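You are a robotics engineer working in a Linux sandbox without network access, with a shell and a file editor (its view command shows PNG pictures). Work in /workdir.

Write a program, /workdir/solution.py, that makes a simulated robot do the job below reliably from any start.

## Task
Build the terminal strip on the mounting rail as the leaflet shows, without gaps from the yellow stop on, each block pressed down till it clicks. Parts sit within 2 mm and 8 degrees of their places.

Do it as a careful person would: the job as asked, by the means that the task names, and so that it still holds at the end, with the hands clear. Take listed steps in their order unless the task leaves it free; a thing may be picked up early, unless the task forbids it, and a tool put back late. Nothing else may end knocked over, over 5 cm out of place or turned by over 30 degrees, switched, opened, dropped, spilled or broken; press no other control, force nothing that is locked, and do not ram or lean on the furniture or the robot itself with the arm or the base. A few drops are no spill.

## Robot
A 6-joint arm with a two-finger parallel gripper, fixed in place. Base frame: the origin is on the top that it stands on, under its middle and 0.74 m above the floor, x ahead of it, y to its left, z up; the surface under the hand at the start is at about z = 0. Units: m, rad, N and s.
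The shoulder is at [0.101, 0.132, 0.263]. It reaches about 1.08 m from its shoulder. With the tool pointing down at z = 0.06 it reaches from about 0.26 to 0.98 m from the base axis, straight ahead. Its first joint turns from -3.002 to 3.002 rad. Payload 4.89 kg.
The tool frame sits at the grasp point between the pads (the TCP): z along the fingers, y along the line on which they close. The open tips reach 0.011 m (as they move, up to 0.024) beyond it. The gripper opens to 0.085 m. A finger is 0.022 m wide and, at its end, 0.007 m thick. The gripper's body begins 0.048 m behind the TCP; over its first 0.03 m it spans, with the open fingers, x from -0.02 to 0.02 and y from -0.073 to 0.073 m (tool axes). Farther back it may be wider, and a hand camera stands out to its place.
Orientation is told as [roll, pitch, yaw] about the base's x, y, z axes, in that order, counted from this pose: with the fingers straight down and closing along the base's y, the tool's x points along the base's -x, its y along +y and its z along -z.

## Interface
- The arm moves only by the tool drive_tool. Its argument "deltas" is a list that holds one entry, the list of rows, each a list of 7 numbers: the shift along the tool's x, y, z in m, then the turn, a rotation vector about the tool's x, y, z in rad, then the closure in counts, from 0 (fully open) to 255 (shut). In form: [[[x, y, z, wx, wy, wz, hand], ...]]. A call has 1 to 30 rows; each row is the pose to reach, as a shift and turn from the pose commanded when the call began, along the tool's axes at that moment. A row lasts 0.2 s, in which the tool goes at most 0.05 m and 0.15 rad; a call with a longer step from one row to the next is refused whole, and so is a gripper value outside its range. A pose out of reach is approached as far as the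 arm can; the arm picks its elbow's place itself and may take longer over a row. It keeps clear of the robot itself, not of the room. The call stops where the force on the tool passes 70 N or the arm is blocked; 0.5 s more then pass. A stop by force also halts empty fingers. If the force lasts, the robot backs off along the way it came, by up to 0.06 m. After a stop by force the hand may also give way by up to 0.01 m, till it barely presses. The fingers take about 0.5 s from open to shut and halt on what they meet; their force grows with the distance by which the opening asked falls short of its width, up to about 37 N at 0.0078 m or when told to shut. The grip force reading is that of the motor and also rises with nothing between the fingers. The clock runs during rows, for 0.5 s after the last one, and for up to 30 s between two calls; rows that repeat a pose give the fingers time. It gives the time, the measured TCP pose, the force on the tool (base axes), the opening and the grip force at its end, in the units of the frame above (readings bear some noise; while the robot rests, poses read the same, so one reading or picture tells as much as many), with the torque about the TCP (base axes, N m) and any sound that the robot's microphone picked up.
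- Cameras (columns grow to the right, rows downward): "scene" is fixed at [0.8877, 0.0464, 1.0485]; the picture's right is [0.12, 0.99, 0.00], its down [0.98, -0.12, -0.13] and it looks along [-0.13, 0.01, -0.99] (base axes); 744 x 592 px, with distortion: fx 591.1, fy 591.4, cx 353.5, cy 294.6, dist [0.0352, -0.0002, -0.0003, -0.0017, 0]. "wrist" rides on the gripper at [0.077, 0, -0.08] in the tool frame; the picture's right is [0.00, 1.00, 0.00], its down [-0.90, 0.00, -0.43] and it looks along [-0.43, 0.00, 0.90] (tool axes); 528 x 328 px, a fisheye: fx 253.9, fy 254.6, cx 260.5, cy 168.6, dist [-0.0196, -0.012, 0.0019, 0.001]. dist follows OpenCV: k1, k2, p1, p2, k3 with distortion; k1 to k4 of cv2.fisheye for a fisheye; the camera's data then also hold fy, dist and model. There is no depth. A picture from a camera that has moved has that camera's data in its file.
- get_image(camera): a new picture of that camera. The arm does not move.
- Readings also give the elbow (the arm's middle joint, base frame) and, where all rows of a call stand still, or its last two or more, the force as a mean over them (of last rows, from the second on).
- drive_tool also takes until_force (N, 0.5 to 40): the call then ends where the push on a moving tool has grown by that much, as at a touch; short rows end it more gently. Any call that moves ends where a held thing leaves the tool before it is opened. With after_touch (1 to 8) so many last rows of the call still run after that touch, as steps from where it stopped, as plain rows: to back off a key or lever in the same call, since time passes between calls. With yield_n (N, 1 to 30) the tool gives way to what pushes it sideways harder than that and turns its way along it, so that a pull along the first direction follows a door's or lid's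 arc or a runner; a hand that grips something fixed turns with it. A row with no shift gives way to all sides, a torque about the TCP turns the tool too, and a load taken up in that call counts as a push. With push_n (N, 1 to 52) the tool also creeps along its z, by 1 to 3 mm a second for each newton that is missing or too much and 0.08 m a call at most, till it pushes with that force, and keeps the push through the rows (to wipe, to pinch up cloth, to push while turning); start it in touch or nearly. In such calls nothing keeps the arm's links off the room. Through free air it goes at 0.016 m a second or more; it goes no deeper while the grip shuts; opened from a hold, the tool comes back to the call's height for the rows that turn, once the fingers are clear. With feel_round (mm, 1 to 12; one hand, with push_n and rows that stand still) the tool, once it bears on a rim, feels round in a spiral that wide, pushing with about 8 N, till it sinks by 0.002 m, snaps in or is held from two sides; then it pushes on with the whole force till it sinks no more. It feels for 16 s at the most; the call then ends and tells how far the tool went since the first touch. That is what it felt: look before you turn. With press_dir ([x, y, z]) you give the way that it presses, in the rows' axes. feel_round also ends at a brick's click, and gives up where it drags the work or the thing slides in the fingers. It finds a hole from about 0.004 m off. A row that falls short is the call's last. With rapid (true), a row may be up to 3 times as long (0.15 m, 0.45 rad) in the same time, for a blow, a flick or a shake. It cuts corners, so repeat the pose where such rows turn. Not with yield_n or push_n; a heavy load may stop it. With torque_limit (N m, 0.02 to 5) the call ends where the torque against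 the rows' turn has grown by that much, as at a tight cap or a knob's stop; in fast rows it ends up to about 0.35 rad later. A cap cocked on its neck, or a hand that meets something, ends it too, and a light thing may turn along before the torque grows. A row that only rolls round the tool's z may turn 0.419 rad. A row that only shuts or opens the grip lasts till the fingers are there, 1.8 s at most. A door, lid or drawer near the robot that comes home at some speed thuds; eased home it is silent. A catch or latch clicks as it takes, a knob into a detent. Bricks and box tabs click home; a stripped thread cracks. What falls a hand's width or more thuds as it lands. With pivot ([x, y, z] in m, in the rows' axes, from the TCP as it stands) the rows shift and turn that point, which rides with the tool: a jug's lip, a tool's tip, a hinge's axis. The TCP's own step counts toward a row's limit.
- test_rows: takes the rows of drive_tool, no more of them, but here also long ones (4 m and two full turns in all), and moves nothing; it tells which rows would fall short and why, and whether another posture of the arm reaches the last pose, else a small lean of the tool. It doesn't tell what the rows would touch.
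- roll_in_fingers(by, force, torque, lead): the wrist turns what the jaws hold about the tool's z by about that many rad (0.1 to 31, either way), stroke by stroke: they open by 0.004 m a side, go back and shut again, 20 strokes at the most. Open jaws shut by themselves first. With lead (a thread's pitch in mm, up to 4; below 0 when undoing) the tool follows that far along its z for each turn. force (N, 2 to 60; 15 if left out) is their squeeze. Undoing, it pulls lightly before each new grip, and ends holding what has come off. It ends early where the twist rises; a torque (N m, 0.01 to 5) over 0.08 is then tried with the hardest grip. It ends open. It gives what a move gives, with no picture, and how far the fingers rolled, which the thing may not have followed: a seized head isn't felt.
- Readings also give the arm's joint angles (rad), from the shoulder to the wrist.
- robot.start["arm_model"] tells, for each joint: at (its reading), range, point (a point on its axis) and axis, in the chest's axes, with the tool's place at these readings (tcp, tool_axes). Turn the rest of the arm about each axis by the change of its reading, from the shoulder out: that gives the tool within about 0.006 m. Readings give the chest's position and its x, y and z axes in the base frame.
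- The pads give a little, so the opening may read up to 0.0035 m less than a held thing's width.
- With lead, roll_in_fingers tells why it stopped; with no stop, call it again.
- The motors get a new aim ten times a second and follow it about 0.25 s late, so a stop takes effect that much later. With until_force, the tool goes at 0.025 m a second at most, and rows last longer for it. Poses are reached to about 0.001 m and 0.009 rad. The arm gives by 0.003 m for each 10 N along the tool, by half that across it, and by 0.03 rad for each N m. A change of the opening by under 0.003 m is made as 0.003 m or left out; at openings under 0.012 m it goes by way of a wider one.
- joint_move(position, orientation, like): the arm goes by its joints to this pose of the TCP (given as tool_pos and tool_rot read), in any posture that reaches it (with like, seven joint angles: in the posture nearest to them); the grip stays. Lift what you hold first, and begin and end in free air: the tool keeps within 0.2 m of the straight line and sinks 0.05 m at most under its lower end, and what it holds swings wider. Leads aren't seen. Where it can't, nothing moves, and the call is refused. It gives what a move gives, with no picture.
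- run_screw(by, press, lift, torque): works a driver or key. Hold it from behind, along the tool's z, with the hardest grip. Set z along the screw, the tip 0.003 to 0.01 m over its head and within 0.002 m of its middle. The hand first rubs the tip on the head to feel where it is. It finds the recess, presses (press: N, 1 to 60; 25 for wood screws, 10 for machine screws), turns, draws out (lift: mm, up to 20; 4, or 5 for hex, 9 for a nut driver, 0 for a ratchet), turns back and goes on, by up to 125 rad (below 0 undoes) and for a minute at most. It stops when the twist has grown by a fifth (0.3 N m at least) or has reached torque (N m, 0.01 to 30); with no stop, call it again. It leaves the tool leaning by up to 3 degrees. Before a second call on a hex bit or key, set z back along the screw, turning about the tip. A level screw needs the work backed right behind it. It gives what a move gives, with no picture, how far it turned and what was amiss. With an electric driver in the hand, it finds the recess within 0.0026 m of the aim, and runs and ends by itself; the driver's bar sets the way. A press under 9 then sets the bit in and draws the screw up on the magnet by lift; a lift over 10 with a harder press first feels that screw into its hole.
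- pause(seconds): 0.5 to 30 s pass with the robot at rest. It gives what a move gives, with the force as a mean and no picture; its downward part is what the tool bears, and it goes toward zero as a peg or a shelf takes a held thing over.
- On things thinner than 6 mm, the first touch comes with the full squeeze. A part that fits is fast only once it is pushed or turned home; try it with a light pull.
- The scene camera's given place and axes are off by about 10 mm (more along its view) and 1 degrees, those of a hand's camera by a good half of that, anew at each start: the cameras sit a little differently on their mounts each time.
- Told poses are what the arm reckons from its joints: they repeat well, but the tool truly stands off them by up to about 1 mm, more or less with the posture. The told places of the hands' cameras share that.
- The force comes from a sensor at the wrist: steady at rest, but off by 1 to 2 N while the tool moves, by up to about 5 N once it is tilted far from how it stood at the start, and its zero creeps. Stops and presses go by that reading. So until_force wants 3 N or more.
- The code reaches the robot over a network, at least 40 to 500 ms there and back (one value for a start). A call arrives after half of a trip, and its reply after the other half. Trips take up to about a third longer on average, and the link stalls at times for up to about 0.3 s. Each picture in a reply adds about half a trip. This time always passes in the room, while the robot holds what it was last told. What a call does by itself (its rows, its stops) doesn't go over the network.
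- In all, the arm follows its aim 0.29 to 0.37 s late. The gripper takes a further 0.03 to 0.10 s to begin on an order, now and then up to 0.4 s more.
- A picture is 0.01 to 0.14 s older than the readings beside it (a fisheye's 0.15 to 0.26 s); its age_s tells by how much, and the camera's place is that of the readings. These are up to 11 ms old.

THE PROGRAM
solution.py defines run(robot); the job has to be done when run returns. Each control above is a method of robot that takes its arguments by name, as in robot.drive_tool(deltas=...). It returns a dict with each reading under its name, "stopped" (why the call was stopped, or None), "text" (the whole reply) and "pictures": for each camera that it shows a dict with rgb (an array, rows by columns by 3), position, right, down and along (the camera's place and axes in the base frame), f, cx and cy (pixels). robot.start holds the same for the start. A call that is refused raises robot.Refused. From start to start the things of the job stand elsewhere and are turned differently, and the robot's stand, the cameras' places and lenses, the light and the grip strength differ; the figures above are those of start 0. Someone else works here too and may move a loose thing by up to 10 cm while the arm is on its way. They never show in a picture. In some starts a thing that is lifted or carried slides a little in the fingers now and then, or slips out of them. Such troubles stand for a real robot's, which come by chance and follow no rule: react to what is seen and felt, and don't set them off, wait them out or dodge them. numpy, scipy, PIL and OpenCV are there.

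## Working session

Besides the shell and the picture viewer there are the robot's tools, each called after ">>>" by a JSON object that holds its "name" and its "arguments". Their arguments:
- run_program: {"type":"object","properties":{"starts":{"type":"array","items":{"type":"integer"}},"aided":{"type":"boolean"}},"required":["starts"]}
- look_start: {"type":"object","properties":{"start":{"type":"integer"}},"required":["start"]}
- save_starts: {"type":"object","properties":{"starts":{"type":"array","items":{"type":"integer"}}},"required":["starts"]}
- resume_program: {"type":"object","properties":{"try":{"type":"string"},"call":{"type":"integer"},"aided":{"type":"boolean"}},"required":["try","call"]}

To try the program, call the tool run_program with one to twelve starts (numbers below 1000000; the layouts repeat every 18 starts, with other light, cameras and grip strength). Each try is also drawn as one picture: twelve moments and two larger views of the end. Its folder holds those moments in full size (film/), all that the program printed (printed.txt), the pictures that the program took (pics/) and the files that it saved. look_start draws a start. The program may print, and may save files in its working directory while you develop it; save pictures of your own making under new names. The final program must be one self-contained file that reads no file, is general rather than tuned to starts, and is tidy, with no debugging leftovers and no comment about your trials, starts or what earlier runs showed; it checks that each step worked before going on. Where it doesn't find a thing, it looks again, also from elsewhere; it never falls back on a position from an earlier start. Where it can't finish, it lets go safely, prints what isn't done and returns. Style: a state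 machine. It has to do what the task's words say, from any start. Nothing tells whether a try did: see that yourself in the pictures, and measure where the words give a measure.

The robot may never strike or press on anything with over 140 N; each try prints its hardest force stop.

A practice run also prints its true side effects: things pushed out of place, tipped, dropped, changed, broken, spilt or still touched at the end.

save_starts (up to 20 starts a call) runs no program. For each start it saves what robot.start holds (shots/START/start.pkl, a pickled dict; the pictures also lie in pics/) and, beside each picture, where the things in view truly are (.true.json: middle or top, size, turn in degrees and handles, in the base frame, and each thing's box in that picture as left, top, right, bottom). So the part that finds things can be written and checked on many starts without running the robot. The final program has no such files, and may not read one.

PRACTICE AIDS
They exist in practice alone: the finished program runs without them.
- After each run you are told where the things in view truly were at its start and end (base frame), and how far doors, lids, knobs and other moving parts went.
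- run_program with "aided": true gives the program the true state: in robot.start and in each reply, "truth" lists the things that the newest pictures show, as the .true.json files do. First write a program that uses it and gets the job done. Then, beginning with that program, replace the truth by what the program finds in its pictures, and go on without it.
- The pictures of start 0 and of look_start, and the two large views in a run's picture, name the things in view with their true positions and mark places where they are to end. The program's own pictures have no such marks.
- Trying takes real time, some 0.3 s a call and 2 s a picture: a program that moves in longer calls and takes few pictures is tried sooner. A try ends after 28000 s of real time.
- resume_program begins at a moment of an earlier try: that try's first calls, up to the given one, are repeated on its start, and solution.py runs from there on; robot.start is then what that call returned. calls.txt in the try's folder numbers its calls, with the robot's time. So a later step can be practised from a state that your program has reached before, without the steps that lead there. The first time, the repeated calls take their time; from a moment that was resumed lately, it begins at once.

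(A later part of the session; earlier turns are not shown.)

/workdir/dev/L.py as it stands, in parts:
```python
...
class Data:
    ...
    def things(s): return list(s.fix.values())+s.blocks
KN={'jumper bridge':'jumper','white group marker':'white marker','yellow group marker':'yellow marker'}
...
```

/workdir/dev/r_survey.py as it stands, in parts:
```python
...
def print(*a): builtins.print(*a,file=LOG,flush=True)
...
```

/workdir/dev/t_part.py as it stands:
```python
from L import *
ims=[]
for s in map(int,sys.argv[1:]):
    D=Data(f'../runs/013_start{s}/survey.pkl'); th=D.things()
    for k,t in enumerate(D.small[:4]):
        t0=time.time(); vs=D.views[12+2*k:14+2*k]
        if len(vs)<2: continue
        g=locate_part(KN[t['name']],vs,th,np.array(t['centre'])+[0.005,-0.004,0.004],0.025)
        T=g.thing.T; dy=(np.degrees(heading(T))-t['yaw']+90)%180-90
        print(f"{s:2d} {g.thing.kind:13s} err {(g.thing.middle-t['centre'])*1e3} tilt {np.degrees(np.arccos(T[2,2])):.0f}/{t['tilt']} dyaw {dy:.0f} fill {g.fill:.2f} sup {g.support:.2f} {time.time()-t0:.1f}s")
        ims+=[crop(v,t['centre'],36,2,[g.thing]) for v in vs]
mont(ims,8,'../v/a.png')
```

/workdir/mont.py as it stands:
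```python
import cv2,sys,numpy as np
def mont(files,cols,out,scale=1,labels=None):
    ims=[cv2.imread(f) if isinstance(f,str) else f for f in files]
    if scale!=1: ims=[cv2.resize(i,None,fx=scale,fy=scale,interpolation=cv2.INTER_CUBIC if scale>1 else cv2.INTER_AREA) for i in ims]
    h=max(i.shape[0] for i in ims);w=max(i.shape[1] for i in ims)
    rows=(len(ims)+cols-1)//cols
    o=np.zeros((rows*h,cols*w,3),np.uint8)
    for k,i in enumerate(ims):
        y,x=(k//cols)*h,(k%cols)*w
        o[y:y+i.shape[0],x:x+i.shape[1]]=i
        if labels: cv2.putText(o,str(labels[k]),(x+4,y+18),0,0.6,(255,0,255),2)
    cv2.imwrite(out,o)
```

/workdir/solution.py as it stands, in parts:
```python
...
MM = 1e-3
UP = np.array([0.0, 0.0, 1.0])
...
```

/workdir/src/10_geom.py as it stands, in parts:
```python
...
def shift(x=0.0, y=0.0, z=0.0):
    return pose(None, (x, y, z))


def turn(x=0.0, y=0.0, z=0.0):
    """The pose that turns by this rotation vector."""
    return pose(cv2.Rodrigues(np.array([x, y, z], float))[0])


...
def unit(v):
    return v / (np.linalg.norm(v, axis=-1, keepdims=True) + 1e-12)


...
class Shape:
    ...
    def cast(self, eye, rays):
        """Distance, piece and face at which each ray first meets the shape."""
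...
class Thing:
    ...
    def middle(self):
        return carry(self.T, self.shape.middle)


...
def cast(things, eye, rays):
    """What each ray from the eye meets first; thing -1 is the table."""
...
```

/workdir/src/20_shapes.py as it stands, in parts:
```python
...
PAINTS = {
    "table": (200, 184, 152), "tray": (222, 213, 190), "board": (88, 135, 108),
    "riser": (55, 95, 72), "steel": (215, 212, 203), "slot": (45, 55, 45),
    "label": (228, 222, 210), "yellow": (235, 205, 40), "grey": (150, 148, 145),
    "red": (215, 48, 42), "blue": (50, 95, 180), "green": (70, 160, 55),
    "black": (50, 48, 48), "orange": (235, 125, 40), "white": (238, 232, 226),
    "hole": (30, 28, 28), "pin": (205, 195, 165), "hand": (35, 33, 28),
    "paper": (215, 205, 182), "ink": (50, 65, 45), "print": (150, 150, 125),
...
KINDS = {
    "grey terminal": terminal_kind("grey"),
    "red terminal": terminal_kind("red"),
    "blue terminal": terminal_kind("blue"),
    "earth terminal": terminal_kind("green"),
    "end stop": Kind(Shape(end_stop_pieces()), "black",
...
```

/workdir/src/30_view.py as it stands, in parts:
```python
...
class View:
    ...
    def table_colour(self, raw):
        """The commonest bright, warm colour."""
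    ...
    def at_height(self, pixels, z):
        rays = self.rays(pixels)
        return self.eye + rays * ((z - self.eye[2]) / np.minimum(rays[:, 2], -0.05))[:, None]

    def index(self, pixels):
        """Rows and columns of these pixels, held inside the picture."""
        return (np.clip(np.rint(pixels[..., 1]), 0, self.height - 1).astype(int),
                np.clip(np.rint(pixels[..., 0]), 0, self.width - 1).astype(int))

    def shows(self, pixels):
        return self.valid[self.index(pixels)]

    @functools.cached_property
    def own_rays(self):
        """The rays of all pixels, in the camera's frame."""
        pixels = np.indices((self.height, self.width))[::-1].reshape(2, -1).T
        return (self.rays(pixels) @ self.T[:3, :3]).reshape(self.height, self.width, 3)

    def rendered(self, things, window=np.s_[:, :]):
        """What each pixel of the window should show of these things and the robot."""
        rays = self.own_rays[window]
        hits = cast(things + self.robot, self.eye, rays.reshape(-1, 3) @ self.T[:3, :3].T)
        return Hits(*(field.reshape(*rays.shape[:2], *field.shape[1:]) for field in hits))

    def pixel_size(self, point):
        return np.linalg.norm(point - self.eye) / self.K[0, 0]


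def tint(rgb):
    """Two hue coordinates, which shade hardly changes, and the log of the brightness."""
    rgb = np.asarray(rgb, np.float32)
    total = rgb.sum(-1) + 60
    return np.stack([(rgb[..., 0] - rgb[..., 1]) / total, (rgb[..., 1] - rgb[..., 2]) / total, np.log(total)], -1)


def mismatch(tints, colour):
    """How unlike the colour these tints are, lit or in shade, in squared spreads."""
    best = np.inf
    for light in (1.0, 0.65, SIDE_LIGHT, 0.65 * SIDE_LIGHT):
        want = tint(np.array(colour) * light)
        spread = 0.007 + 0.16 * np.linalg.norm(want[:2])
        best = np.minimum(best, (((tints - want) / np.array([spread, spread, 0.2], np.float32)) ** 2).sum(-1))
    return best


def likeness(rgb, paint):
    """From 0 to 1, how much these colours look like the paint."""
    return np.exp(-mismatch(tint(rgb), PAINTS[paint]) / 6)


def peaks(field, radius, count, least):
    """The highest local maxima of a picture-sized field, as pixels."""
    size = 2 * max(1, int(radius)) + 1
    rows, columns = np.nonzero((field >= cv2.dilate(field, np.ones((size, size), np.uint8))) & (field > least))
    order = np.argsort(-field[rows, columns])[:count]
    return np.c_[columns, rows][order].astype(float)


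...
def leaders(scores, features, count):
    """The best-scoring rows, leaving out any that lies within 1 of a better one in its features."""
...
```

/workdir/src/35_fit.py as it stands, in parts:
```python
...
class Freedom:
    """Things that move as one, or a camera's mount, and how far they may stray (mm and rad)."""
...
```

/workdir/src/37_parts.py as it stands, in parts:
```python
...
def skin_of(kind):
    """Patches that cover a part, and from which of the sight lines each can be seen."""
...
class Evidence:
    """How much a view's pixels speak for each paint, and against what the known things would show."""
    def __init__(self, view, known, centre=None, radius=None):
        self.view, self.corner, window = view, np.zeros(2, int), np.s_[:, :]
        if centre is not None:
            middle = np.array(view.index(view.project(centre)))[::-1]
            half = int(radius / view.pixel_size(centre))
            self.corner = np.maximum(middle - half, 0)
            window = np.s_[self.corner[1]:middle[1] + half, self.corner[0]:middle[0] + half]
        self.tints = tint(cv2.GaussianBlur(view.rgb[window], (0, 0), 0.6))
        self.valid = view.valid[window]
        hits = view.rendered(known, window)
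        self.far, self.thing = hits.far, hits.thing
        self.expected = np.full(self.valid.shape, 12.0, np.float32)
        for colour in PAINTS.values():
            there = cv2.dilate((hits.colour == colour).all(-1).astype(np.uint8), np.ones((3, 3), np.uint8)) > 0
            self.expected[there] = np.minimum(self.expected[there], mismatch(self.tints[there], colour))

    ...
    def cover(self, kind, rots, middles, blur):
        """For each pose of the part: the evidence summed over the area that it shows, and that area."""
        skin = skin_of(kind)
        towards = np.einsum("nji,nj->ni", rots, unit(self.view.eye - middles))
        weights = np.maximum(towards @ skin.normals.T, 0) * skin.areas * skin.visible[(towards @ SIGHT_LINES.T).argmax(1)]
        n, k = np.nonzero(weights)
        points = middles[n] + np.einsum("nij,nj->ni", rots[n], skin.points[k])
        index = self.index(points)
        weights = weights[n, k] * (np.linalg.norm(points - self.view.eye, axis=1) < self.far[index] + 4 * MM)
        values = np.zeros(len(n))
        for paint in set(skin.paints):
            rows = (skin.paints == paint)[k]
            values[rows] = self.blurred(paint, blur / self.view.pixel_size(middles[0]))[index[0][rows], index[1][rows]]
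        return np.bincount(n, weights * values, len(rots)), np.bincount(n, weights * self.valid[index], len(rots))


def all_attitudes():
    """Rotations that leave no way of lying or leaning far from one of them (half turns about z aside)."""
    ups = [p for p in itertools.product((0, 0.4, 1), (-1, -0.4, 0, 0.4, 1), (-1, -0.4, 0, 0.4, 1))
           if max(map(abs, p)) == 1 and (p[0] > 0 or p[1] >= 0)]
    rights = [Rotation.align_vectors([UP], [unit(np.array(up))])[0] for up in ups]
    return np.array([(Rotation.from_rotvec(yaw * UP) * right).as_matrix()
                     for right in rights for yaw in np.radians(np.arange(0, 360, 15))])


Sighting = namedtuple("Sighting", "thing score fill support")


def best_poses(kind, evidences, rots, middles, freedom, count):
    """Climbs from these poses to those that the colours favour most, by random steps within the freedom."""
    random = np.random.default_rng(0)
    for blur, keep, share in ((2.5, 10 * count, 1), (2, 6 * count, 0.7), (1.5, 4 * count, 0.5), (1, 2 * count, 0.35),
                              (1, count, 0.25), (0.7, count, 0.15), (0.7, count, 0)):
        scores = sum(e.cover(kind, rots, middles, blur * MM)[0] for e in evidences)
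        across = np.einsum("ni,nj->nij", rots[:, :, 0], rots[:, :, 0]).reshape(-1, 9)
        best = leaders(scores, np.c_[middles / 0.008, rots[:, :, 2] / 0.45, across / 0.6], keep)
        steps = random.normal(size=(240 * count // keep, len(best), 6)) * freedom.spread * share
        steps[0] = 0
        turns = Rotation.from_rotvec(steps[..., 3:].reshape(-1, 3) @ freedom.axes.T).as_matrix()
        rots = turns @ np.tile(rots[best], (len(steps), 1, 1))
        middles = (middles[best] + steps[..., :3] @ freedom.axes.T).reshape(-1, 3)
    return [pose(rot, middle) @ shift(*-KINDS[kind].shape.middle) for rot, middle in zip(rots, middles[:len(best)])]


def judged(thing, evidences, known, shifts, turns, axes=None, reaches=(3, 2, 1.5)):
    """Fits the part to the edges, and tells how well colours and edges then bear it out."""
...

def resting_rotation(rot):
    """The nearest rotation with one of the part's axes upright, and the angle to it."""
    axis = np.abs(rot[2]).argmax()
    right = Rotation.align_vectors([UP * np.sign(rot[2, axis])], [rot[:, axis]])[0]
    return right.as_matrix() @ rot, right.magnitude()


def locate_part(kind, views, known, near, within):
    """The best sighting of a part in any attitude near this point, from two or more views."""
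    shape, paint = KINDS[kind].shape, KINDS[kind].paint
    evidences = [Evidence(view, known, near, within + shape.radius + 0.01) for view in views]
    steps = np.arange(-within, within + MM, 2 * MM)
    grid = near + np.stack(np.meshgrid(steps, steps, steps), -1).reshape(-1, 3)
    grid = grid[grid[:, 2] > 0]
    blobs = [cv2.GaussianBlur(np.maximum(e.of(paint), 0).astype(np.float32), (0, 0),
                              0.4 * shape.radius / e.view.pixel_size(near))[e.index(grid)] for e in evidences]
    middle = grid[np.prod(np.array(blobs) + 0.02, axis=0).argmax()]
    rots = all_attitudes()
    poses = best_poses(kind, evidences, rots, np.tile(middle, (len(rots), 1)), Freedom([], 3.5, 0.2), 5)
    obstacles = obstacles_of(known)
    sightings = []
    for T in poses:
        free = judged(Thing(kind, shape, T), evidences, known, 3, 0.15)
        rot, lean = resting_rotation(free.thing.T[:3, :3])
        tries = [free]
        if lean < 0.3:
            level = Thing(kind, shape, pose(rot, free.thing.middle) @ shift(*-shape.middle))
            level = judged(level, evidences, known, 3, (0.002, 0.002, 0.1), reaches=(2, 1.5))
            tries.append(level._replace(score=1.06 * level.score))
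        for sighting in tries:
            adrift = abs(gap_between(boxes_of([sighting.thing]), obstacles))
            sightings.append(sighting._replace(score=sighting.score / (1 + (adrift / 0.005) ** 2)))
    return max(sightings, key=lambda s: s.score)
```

View /workdir/v/a.png

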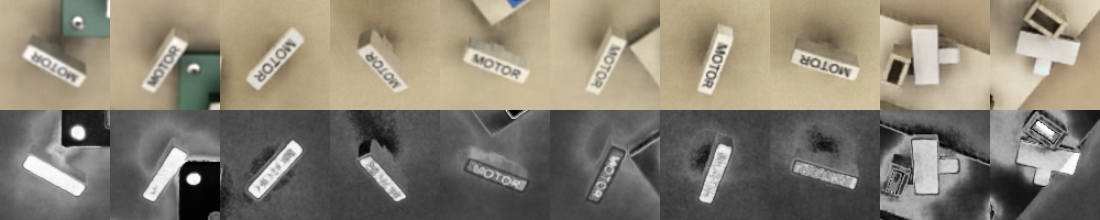

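```bash
cd /workdir/dev; cat > t_col2.py <<'EOF'
from L import *
np.set_printoptions(precision=0)
for s in (0,1,9,12,13,16,17,20,21,26):
    D=Data(f'../runs/013_start{s}/survey.pkl'); th=D.things(); S={}
    for t in D.small:
        if t['tilt']<2:
            k=KN[t['name']]; sh=KINDS[k].shape
            th.append(Thing(k,sh,shift(*t['centre'])@turn(0,0,np.radians(t['yaw']))@shift(*-sh.middle)))
    raw=[]
    for v,(cam,r) in list(zip(D.views,D.log))[2:]:
        h=v.rendered(th); key=((h.thing+1)*1000+h.piece*10+(h.normal[...,2]>0.5)).astype(np.float32)
        k=np.ones((5,5),np.uint8); flat=(cv2.dilate(key,k)==cv2.erode(key,k))&v.valid&(h.far<0.3)&(h.normal[...,2]>0.5)
        T=tint(v.rgb); raw.append(v.table_colour(r['pictures'][cam]['rgb'].astype(np.float32)))
        for n in ('table','tray','label','white','red','board'):
            m=flat&(h.colour==PAINTS[n]).all(-1)
            if m.sum()>15: S.setdefault(n,[]).append(np.median(T[m],0))
    print(s,np.median(raw,0),np.std(raw,0),*[f"{n} {np.median(x,0)*[1e3,1e3,100]} +-{np.std(x,0)[1]*1e3:.0f}" for n,x in S.items() if n!='table'],sep=' ')
EOF
python t_col2.py
```

```text
0 [201. 185. 151.] [13. 12. 12.] tray [ 18.  41. 645.] +-3 label [  8.  15. 646.] +-4 white [  8.  12. 665.] +-3 board [-77.  57. 592.] +-9 red [368.  22. 605.] +-4
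1 [164. 149. 124.] [10.  9.  8.] tray [ 17.  38. 645.] +-4 label [  4.   7. 654.] +-3 white [  6.  11. 661.] +-1 board [-64.  46. 597.] +-9 red [424.  20. 594.] +-6
9 [221. 202. 176.] [11. 10.  9.] tray [ 16.  40. 647.] +-4 label [  7.  15. 648.] +-4 white [  3.  10. 659.] +-4 red [386.  30. 598.] +-5 board [-77.  66. 589.] +-7
12 [185. 182. 160.] [8. 7. 7.] label [  7.  16. 651.] +-2 white [  7.  16. 663.] +-3 board [-77.  62. 591.] +-67 tray [ 17.  39. 648.] +-2 red [327.  20. 607.] +-13
13 [206. 168. 124.] [14. 12.  9.] tray [ 15.  32. 649.] +-7 label [  3.   3. 652.] +-4 white [ -2.   3. 667.] +-5 red [399.  21. 596.] +-9 board [-66.  51. 589.] +-5
16 [210. 194. 159.] [11. 10. 10.] tray [ 17.  38. 646.] +-4 label [  6.  11. 652.] +-2 white [  2.  10. 662.] +-7 board [-80.  56. 589.] +-9 red [364.  17. 600.] +-4
17 [190. 192. 178.] [10. 10.  9.] tray [ 18.  42. 648.] +-4 label [  9.  23. 648.] +-2 white [ 11.  25. 659.] +-3 board [-81.  57. 601.] +-8 red [376.  21. 606.] +-4
20 [180. 170. 148.] [9. 8. 9.] tray [ 16.  38. 654.] +-6 label [  7.  15. 654.] +-3 white [  7.  17. 646.] +-4 board [-78.  53. 596.] +-6 red [398.  22. 601.] +-5
21 [180. 168. 138.] [6. 6. 6.] tray [ 18.  35. 648.] +-4 label [  6.   7. 655.] +-4 white [  4.   6. 653.] +-4 board [-77.  51. 592.] +-10 red [419.  18. 600.] +-5
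26 [196. 184. 160.] [10. 10.  9.] tray [ 18.  43. 647.] +-3 label [  9.  19. 648.] +-3 white [  9.  18. 650.] +-2 red [419.  23. 599.] +-4 board [-91.  64. 585.] +-7
```

```bash
cd /workdir; python - <<'EOF'
p='/workdir/src/30_view.py'; s=open(p).read()
a=s.index("def mismatch("); b=s.index("def likeness(")
s=s[:a]+'''LEVEL_LIGHTS = (1.0, 0.72)
UPRIGHT_LIGHTS = (0.72, np.array([0.75, 0.71, 0.64]), SIDE_LIGHT, 0.7 * SIDE_LIGHT, 0.5)


def mismatch(tints, colour, lights=LEVEL_LIGHTS + UPRIGHT_LIGHTS):
    """How unlike the colour these tints are under the best of the lights, in squared spreads."""
    best = np.inf
    for light in lights:
        want = tint(np.array(colour) * light)
        spread = 0.007 + 0.2 * max(0, np.linalg.norm(want[:2]) - 0.05) + 0.012 * max(0, 6.2 - want[2])
        best = np.minimum(best, (((tints - want) / np.array([spread, spread, 0.2], np.float32)) ** 2).sum(-1))
    return best


'''+s[b:]
open(p,'w').write(s)
p='/workdir/src/20_shapes.py'; s=open(p).read()
s=s.replace('"tray": (222, 213, 190)','"tray": (214, 203, 178)').replace('"white": (238, 232, 226)','"white": (231, 227, 217)').replace('"label": (228, 222, 210)','"label": (215, 210, 201)')
s=s.replace('"board": (88, 135, 108)','"board": (90, 122, 100)').replace('"red": (215, 48, 42)','"red": (215, 56, 47)').replace('"pin": (205, 195, 165)','"pin": (205, 198, 180)').replace('"orange": (235, 125, 40)','"orange": (240, 120, 42)')
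open(p,'w').write(s)
p='/workdir/src/37_parts.py'; s=open(p).read()
s=s.replace('''    @functools.cache
    def of(self, paint):
        """From -1 to 1 for each pixel."""
        return np.tanh((self.expected - np.minimum(mismatch(self.tints, PAINTS[paint]), 12)) / 5) * self.valid

    def blurred(self, paint, blur):
        return cv2.GaussianBlur(self.of(paint).astype(np.float32), (0, 0), blur)
''','''    def of(self, paint, level=True):
        """From -1 to 1 for each pixel, for a level or an upright face of this paint."""
        if (paint, level) not in self.maps:
            unlike = mismatch(self.tints, PAINTS[paint], LEVEL_LIGHTS if level else UPRIGHT_LIGHTS)
            self.maps[paint, level] = np.tanh((self.expected - np.minimum(unlike, 12)) / 5) * self.valid
        return self.maps[paint, level]
''')
s=s.replace("        self.valid = view.valid[window]\n","        self.valid, self.maps = view.valid[window], {}\n")
s=s.replace('''        values = np.zeros(len(n))
        for paint in set(skin.paints):
            rows = (skin.paints == paint)[k]
            values[rows] = self.blurred(paint, blur / self.view.pixel_size(middles[0]))[index[0][rows], index[1][rows]]
''','''        values, levelness = np.zeros(len(n)), np.clip(1.4 * (rots[:, 2] @ skin.normals.T)[n, k] - 0.2, 0, 1)
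        for paint, level in itertools.product(set(skin.paints), (True, False)):
            field = cv2.GaussianBlur(self.of(paint, level), (0, 0), blur / self.view.pixel_size(middles[0]))
            values += field[index] * (skin.paints == paint)[k] * (levelness if level else 1 - levelness)
''')
a=s.index("def all_attitudes("); b=s.index("Sighting = ")
s=s[:a]+'''class Ground:
    """The heights of the known things round a point."""

    def __init__(self, known, centre, radius):
        self.size = 2 * int(radius / MM) + 1
        self.corner = centre[:2] - self.size // 2 * MM
        spots = self.corner + np.indices((self.size, self.size)).reshape(2, -1).T * MM
        eye = centre + 30 * UP
        rays = unit(np.c_[spots, np.zeros(len(spots))] - eye)
        hits = cast(known, eye, rays)
        heights = np.where(hits.thing < 0, 0, eye[2] + rays[:, 2] * hits.far).reshape(self.size, self.size)
        self.low, self.high = cv2.erode(heights, np.ones((5, 5))), cv2.dilate(heights, np.ones((5, 5)))

    def index(self, points):
        return tuple(np.moveaxis(np.clip(np.rint((points[..., :2] - self.corner) / MM), 0, self.size - 1).astype(int), -1, 0))

    @staticmethod
    def hull(kind):
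        shape = KINDS[kind].shape
        return np.vstack([skin_of(kind).points[::2], shape.corners - shape.middle])

    def lowered(self, kind, rots, middles):
        """The middles at which the part touches the ground in these attitudes."""
        points = middles[:, None] + self.hull(kind) @ rots.transpose(0, 2, 1)
        return middles + np.outer((self.low[self.index(points)] - points[..., 2]).max(1), UP)

    def bears(self, thing):
        """From 0 to 1, how well the part would rest like this: touching, and borne under its middle."""
        points = thing.middle + self.hull(thing.kind) @ thing.T[:3, :3].T
        sunk = max(0, (self.low[self.index(points)] - points[:, 2]).max())
        room = points[:, 2] - self.high[self.index(points)]
        afloat = max(0, room.min())
        touching = (points[room < afloat + 1.5 * MM, :2] - thing.middle[:2]) / MM
        overhang = max(0, -cv2.pointPolygonTest(cv2.convexHull(touching.astype(np.float32)), (0, 0), True)) * MM
        return 1 / (1 + (max(sunk, afloat) / 0.005) ** 2 + (overhang / 0.007) ** 2)


def attitudes(steps):
    """Rotations that point the part's axes, mixed in these steps, upward (half turns about its z aside)."""
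    signed = sorted({*steps, *(-s for s in steps)})
    ups = [p for p in itertools.product(steps, signed, signed) if max(map(abs, p)) == 1 and (p[0] > 0 or p[1] >= 0)
           and (len(steps) > 2 or sum(map(abs, p)) == 1)]
    rights = [Rotation.align_vectors([UP], [unit(np.array(up, float))])[0] for up in ups]
    return np.array([(Rotation.from_rotvec(yaw * UP) * right).as_matrix()
                     for right in rights for yaw in np.radians(np.arange(0, 360, 15))])


RESTING, LEANING = attitudes((0, 1)), attitudes((0, 0.4, 1))
'''+s[b:]
s=s.replace("def best_poses(kind, evidences, rots, middles, freedom, count):","def best_poses(kind, evidences, rots, middles, freedom, count, ground=None):")
s=s.replace('''        scores = sum(e.cover(''','''        if ground:
            middles = ground.lowered(kind, rots, middles)
        scores = sum(e.cover(''')
a=s.index("def resting_rotation(")
s=s[:a]+'''def locate_part(kind, views, known, near, within):
    """The best sighting of a part that lies, stands or leans near this point."""
    shape, paint = KINDS[kind].shape, KINDS[kind].paint
    evidences = [Evidence(view, known, near, within + shape.radius + 0.015) for view in views]
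    ground = Ground(known, near, within + shape.radius + 0.01)
    steps = np.arange(-within, within + MM, 2 * MM)
    grid = np.stack(np.meshgrid(near[0] + steps, near[1] + steps, np.arange(2 * MM, 1.6 * shape.radius, 3 * MM)), -1)
    grid = grid.reshape(-1, 3)
    grid[:, 2] += ground.low[ground.index(grid)]
    blobs = [cv2.GaussianBlur(np.maximum(e.of(paint), 0), (0, 0), 0.3 * shape.radius / e.view.pixel_size(near))[e.index(grid)]
             for e in evidences]
    spots = grid[leaders(np.prod(np.array(blobs) + 0.02, axis=0), grid[:, :2] / (0.45 * shape.radius), 5)]
    sightings = []
    for rots, starts, tilt, favour in ((RESTING, spots, 0.001, 1.0), (LEANING, spots[:1], 0.15, 0.88)):
        poses = best_poses(kind, evidences, np.tile(rots, (len(starts), 1, 1)), np.repeat(starts, len(rots), 0),
                           Freedom([], 4, (tilt, tilt, 0.2)), 4, ground)
        for T in poses:
            seen = judged(Thing(kind, shape, T), evidences, known, (3, 3, 1), (tilt, tilt, 0.15))
            sightings.append(seen._replace(score=seen.score * favour * ground.bears(seen.thing)))
    return max(sightings, key=lambda s: s.score)
'''
open(p,'w').write(s)
EOF
cd dev; python t_part.py 0 1 9 12 13 16 17 20 21 26 | cut -c1-110 | grep -E "white|^ 1 |^12|^17"
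```

```text
 0 white marker  err [ 0.58  0.19 -0.62] tilt 90/88 dyaw -10 fill 0.80 sup 0.65 0.8s
 1 jumper        err [ 0.09  0.27 -0.13] tilt 90/90 dyaw -30 fill 0.47 sup 0.69 0.9s
 1 white marker  err [ 0.49  0.23 -0.95] tilt 0/0 dyaw 0 fill 0.60 sup 0.65 0.8s
 1 jumper        err [ 0.24  0.42 -0.92] tilt 0/0 dyaw -1 fill 0.74 sup 0.67 1.0s
 1 yellow marker err [ 0.76  0.69 -2.06] tilt 90/90 dyaw -83 fill 0.94 sup 0.83 0.9s
 9 white marker  err [-0.57  0.08 -0.61] tilt 0/0 dyaw -0 fill 0.47 sup 0.65 0.6s
12 jumper        err [ 0.98 -0.34 -1.26] tilt 90/90 dyaw -0 fill 0.66 sup 0.81 1.0s
12 white marker  err [ 0.2   0.48 -2.11] tilt 0/0 dyaw -0 fill 0.75 sup 0.54 0.7s
12 jumper        err [0.63 0.45 0.02] tilt 0/0 dyaw 0 fill 0.91 sup 0.81 0.6s
12 yellow marker err [ 0.06  0.62 -1.65] tilt 90/90 dyaw 26 fill 0.96 sup 0.86 0.8s
13 white marker  err [-0.23 -0.26 -1.86] tilt 90/90 dyaw 42 fill 0.81 sup 0.81 0.7s
16 white marker  err [-0.47 -0.19 -1.44] tilt 90/90 dyaw -31 fill 0.82 sup 0.87 0.8s
17 jumper        err [ 0.57 -0.53 -0.4 ] tilt 90/90 dyaw -73 fill 0.54 sup 0.74 0.9s
17 white marker  err [ 0.5   0.39 -1.51] tilt 0/0 dyaw -0 fill 0.54 sup 0.61 0.7s
17 jumper        err [ 0.25 -0.09 -0.78] tilt 0/0 dyaw -1 fill 0.76 sup 0.79 0.9s
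17 yellow marker err [-0.07 -0.36 -2.29] tilt 0/0 dyaw 0 fill 0.92 sup 0.83 0.7s
20 white marker  err [-0.04  0.15 -1.55] tilt 0/0 dyaw -0 fill 0.50 sup 0.72 0.7s
21 white marker  err [ 0.27  0.68 -0.72] tilt 0/0 dyaw 0 fill 0.68 sup 0.72 0.7s
26 white marker  err [ 0.28  0.07 -1.39] tilt 0/0 dyaw -0 fill 0.80 sup 0.57 0.7s
```

View /workdir/v/a.png

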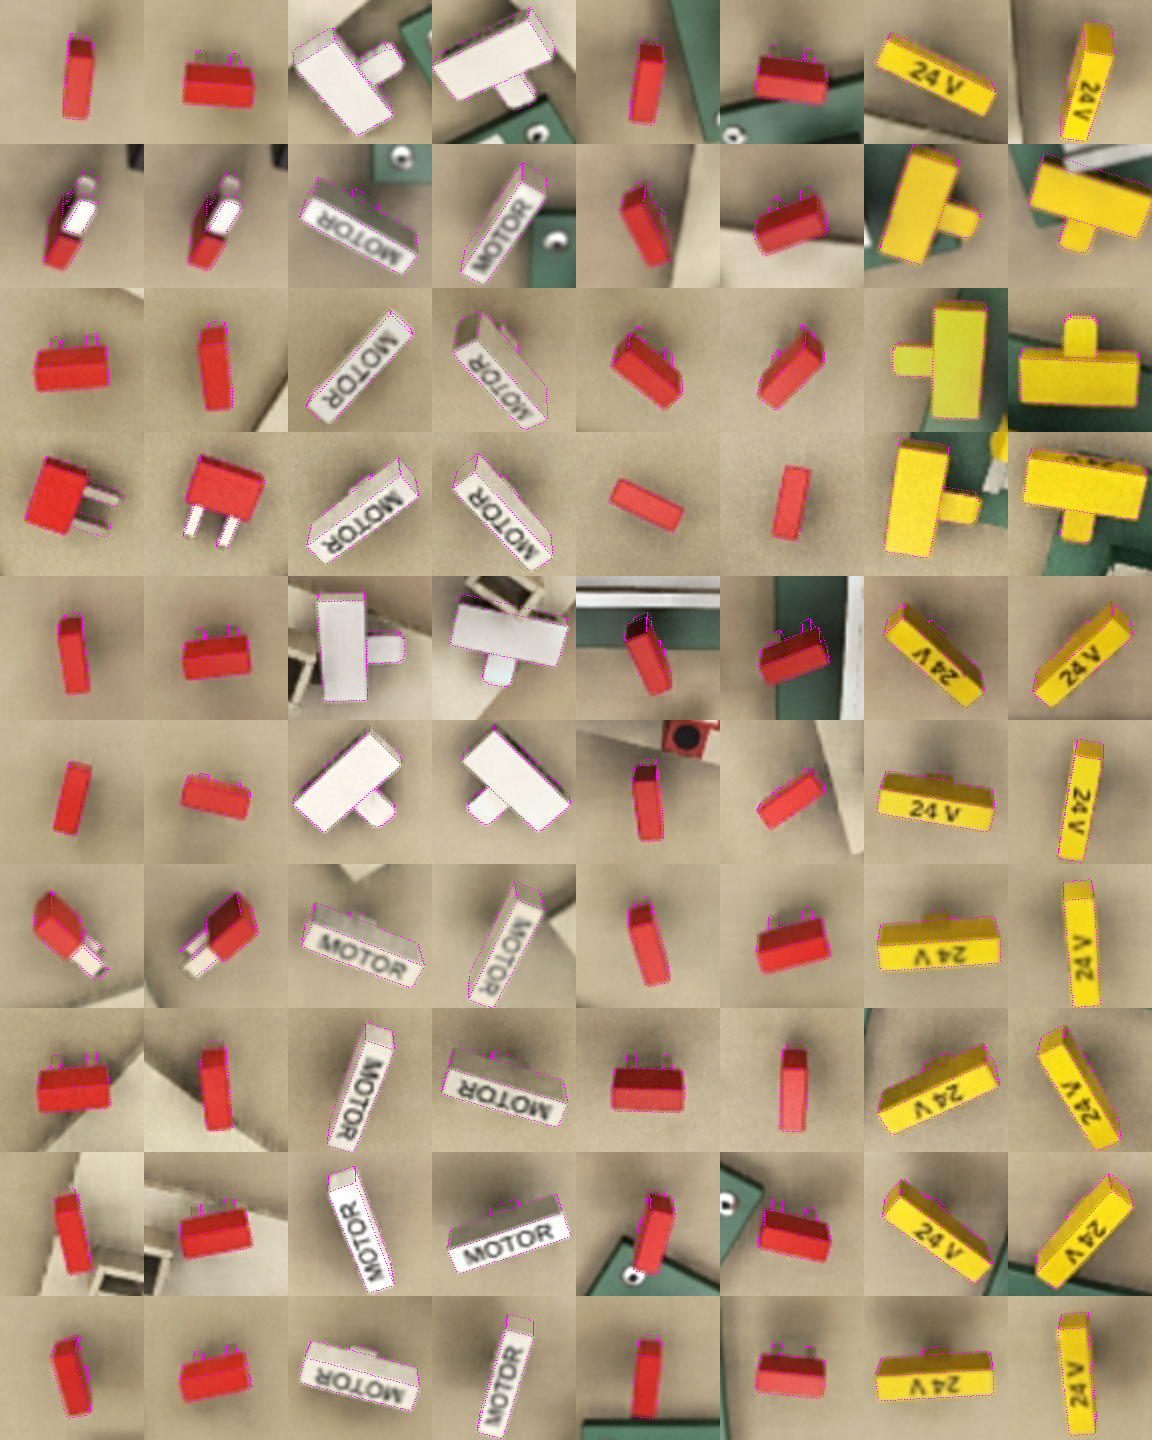

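```bash
cd /workdir; python - <<'EOF'
p='/workdir/src/37_parts.py'; s=open(p).read()
s=s.replace('''    for rots, starts, tilt, favour in ((RESTING, spots, 0.001, 1.0), (LEANING, spots[:1], 0.15, 0.88)):''','''    for rots, starts, rise, tilt, favour in ((RESTING, spots, 0.1, 0.001, 1.0), (LEANING, spots[:1], 0.3, 0.15, 0.85)):''')
s=s.replace("known, (3, 3, 1), (tilt, tilt, 0.15))","known, (3, 3, rise), (tilt, tilt, 0.15))")
s+='''

def hints_of(kind, evidence, known):
    """Points at which a view shows a patch of the part's colour that nothing known explains, with strengths."""
    view, shape = evidence.view, KINDS[kind].shape
    size = 0.22 * shape.radius / view.pixel_size(view.at_height(view.K[:2, 2], 0)[0])
    unread = [k for k, thing in enumerate(known + view.robot) if thing.kind in ("leaflet", "hand", "arm")]
    free = cv2.dilate(np.isin(evidence.thing, unread).astype(np.uint8), np.ones((9, 9), np.uint8)) == 0
    field = np.maximum(np.maximum(*(evidence.of(KINDS[kind].paint, level) for level in (True, False))) - 0.2, 0)
    field = (cv2.GaussianBlur(field * free, (0, 0), size) - 1.3 * cv2.GaussianBlur(field, (0, 0), 5 * size)) * free
    pixels = peaks(field, 4 * size, 6, 0.04)
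    if len(pixels) == 0:
        return []
    index = view.index(pixels)
    rays = view.rays(pixels)
    points = view.eye + rays * (np.minimum(evidence.far[index], 2.0) - 0.7 * shape.radius)[:, None]
    return list(zip(field[index], points))
'''
open(p,'w').write(s)
EOF
cat > dev/t_hint.py <<'EOF'
from L import *
for s in map(int,sys.argv[1:]):
    D=Data(f'../runs/013_start{s}/survey.pkl'); th=D.things(); t0=time.time()
    E=[Evidence(v,th) for v in [D.views[0]]]
    for kind in ('jumper','white marker','yellow marker','grey terminal','end stop'):
        H=[h for e in E for h in hints_of(kind,e,th)]
        tr=[np.array(t['centre']) for t in D.small if KN[t['name']]==kind]
        out=''
        for sc,p in sorted(H,key=lambda h:-h[0]):
            d=min([np.linalg.norm((p-t)[:2]) for t in tr]+[1]); out+=f' {sc:.2f}'+(f'[{d*1e3:.0f}]' if d<0.025 else '')
        print(s,kind[:6],out,end=' | ')
    print('%.1fs'%(time.time()-t0))
EOF
cd dev; python t_hint.py 0 1 9 12 13 16 17 20 21 26
```

```text
0 jumper  0.52[2] 0.48[3] 0.06 0.06 0.04 0.04 | 0 white   0.56[6] 0.30 0.27 0.24 0.23 0.21 | 0 yellow  0.54[5] 0.13 0.11 | 0 grey t  0.45 0.40 0.28 0.21 0.20 0.16 | 0 end st  0.05 | 0.8s
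1 jumper  0.60[8] 0.60[8] 0.07 0.07 0.05 | 1 white   0.50[12] 0.36 0.34 0.29 0.28 0.27 | 1 yellow  0.60[11] 0.23 0.16 | 1 grey t  0.40 0.33 0.25 0.22 0.21 0.20 | 1 end st  0.41 0.38 0.35 0.22 0.15 0.12 | 0.8s
9 jumper  0.49[3] 0.46[1] 0.11 0.10 0.06 0.06 | 9 white   0.56 0.52 0.47[9] 0.32 0.27 0.26 | 9 yellow  0.58[7] 0.15 0.14 | 9 grey t  0.29 0.26 0.25 0.25 0.23 0.19 | 9 end st  0.33 0.07 0.06 | 0.8s
12 jumper  0.60[6] 0.50[7] 0.09 0.07 | 12 white   0.47[10] 0.27 0.25 0.23 0.23 0.23 | 12 yellow  0.57[1] 0.23 0.21 | 12 grey t  0.43 0.31 0.21 0.19 0.19 0.11 | 12 end st  0.46 0.06 0.06 | 0.8s
13 jumper  0.53[2] 0.50[4] 0.04 | 13 white   0.43[10] 0.40 0.38 0.30 0.27 0.27 | 13 yellow  0.50[2] 0.27 | 13 grey t  0.30 0.28 0.24 0.22 0.18 0.18 | 13 end st  0.33 0.22 0.10 0.06 0.05 | 0.8s
16 jumper  0.59[8] 0.43[4] 0.08 0.06 0.04 | 16 white   0.58[6] 0.29 0.21 0.21 0.21 0.14 | 16 yellow  0.57[4] 0.28 0.23 | 16 grey t  0.32 0.29 0.25 0.21 0.20 0.17 | 16 end st  0.34 0.32 0.28 0.22 0.07 0.06 | 0.8s
17 jumper  0.59[7] 0.53[3] 0.09 0.05 0.04 0.04 | 17 white   0.43[4] 0.28 0.28 0.27 0.27 0.25 | 17 yellow  0.50[7] 0.30 0.22 | 17 grey t  0.21 0.15 0.14 0.12 0.08 0.06 | 17 end st  0.06 0.05 0.05 | 0.8s
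20 jumper  0.56[4] 0.49[1] 0.09 0.09 0.06 0.04 | 20 white   0.44[5] 0.24 0.20 0.20 0.18 0.15 | 20 yellow  0.47[3] 0.22 0.12 | 20 grey t  0.30 0.23 0.15 0.15 0.14 0.12 | 20 end st  0.32 0.20 0.13 0.05 0.05 0.04 | 0.8s
21 jumper  0.56[3] 0.44[4] 0.08 0.08 0.04 | 21 white   0.47[5] 0.28 0.24 0.21 0.18 0.14 | 21 yellow  0.49[1] 0.21 0.18 | 21 grey t  0.31 0.26 0.20 0.16 0.11 0.09 | 21 end st  0.07 | 0.8s
26 jumper  0.56[5] 0.53[3] 0.11 0.07 0.06 | 26 white   0.47[5] 0.28 0.17 0.15 0.13 0.13 | 26 yellow  0.52[2] 0.25 0.14 | 26 grey t  0.40 0.37 0.31 0.28 0.26 0.15 | 26 end st  0.34 0.27 0.21 0.21 0.16 0.08 | 0.7s
```

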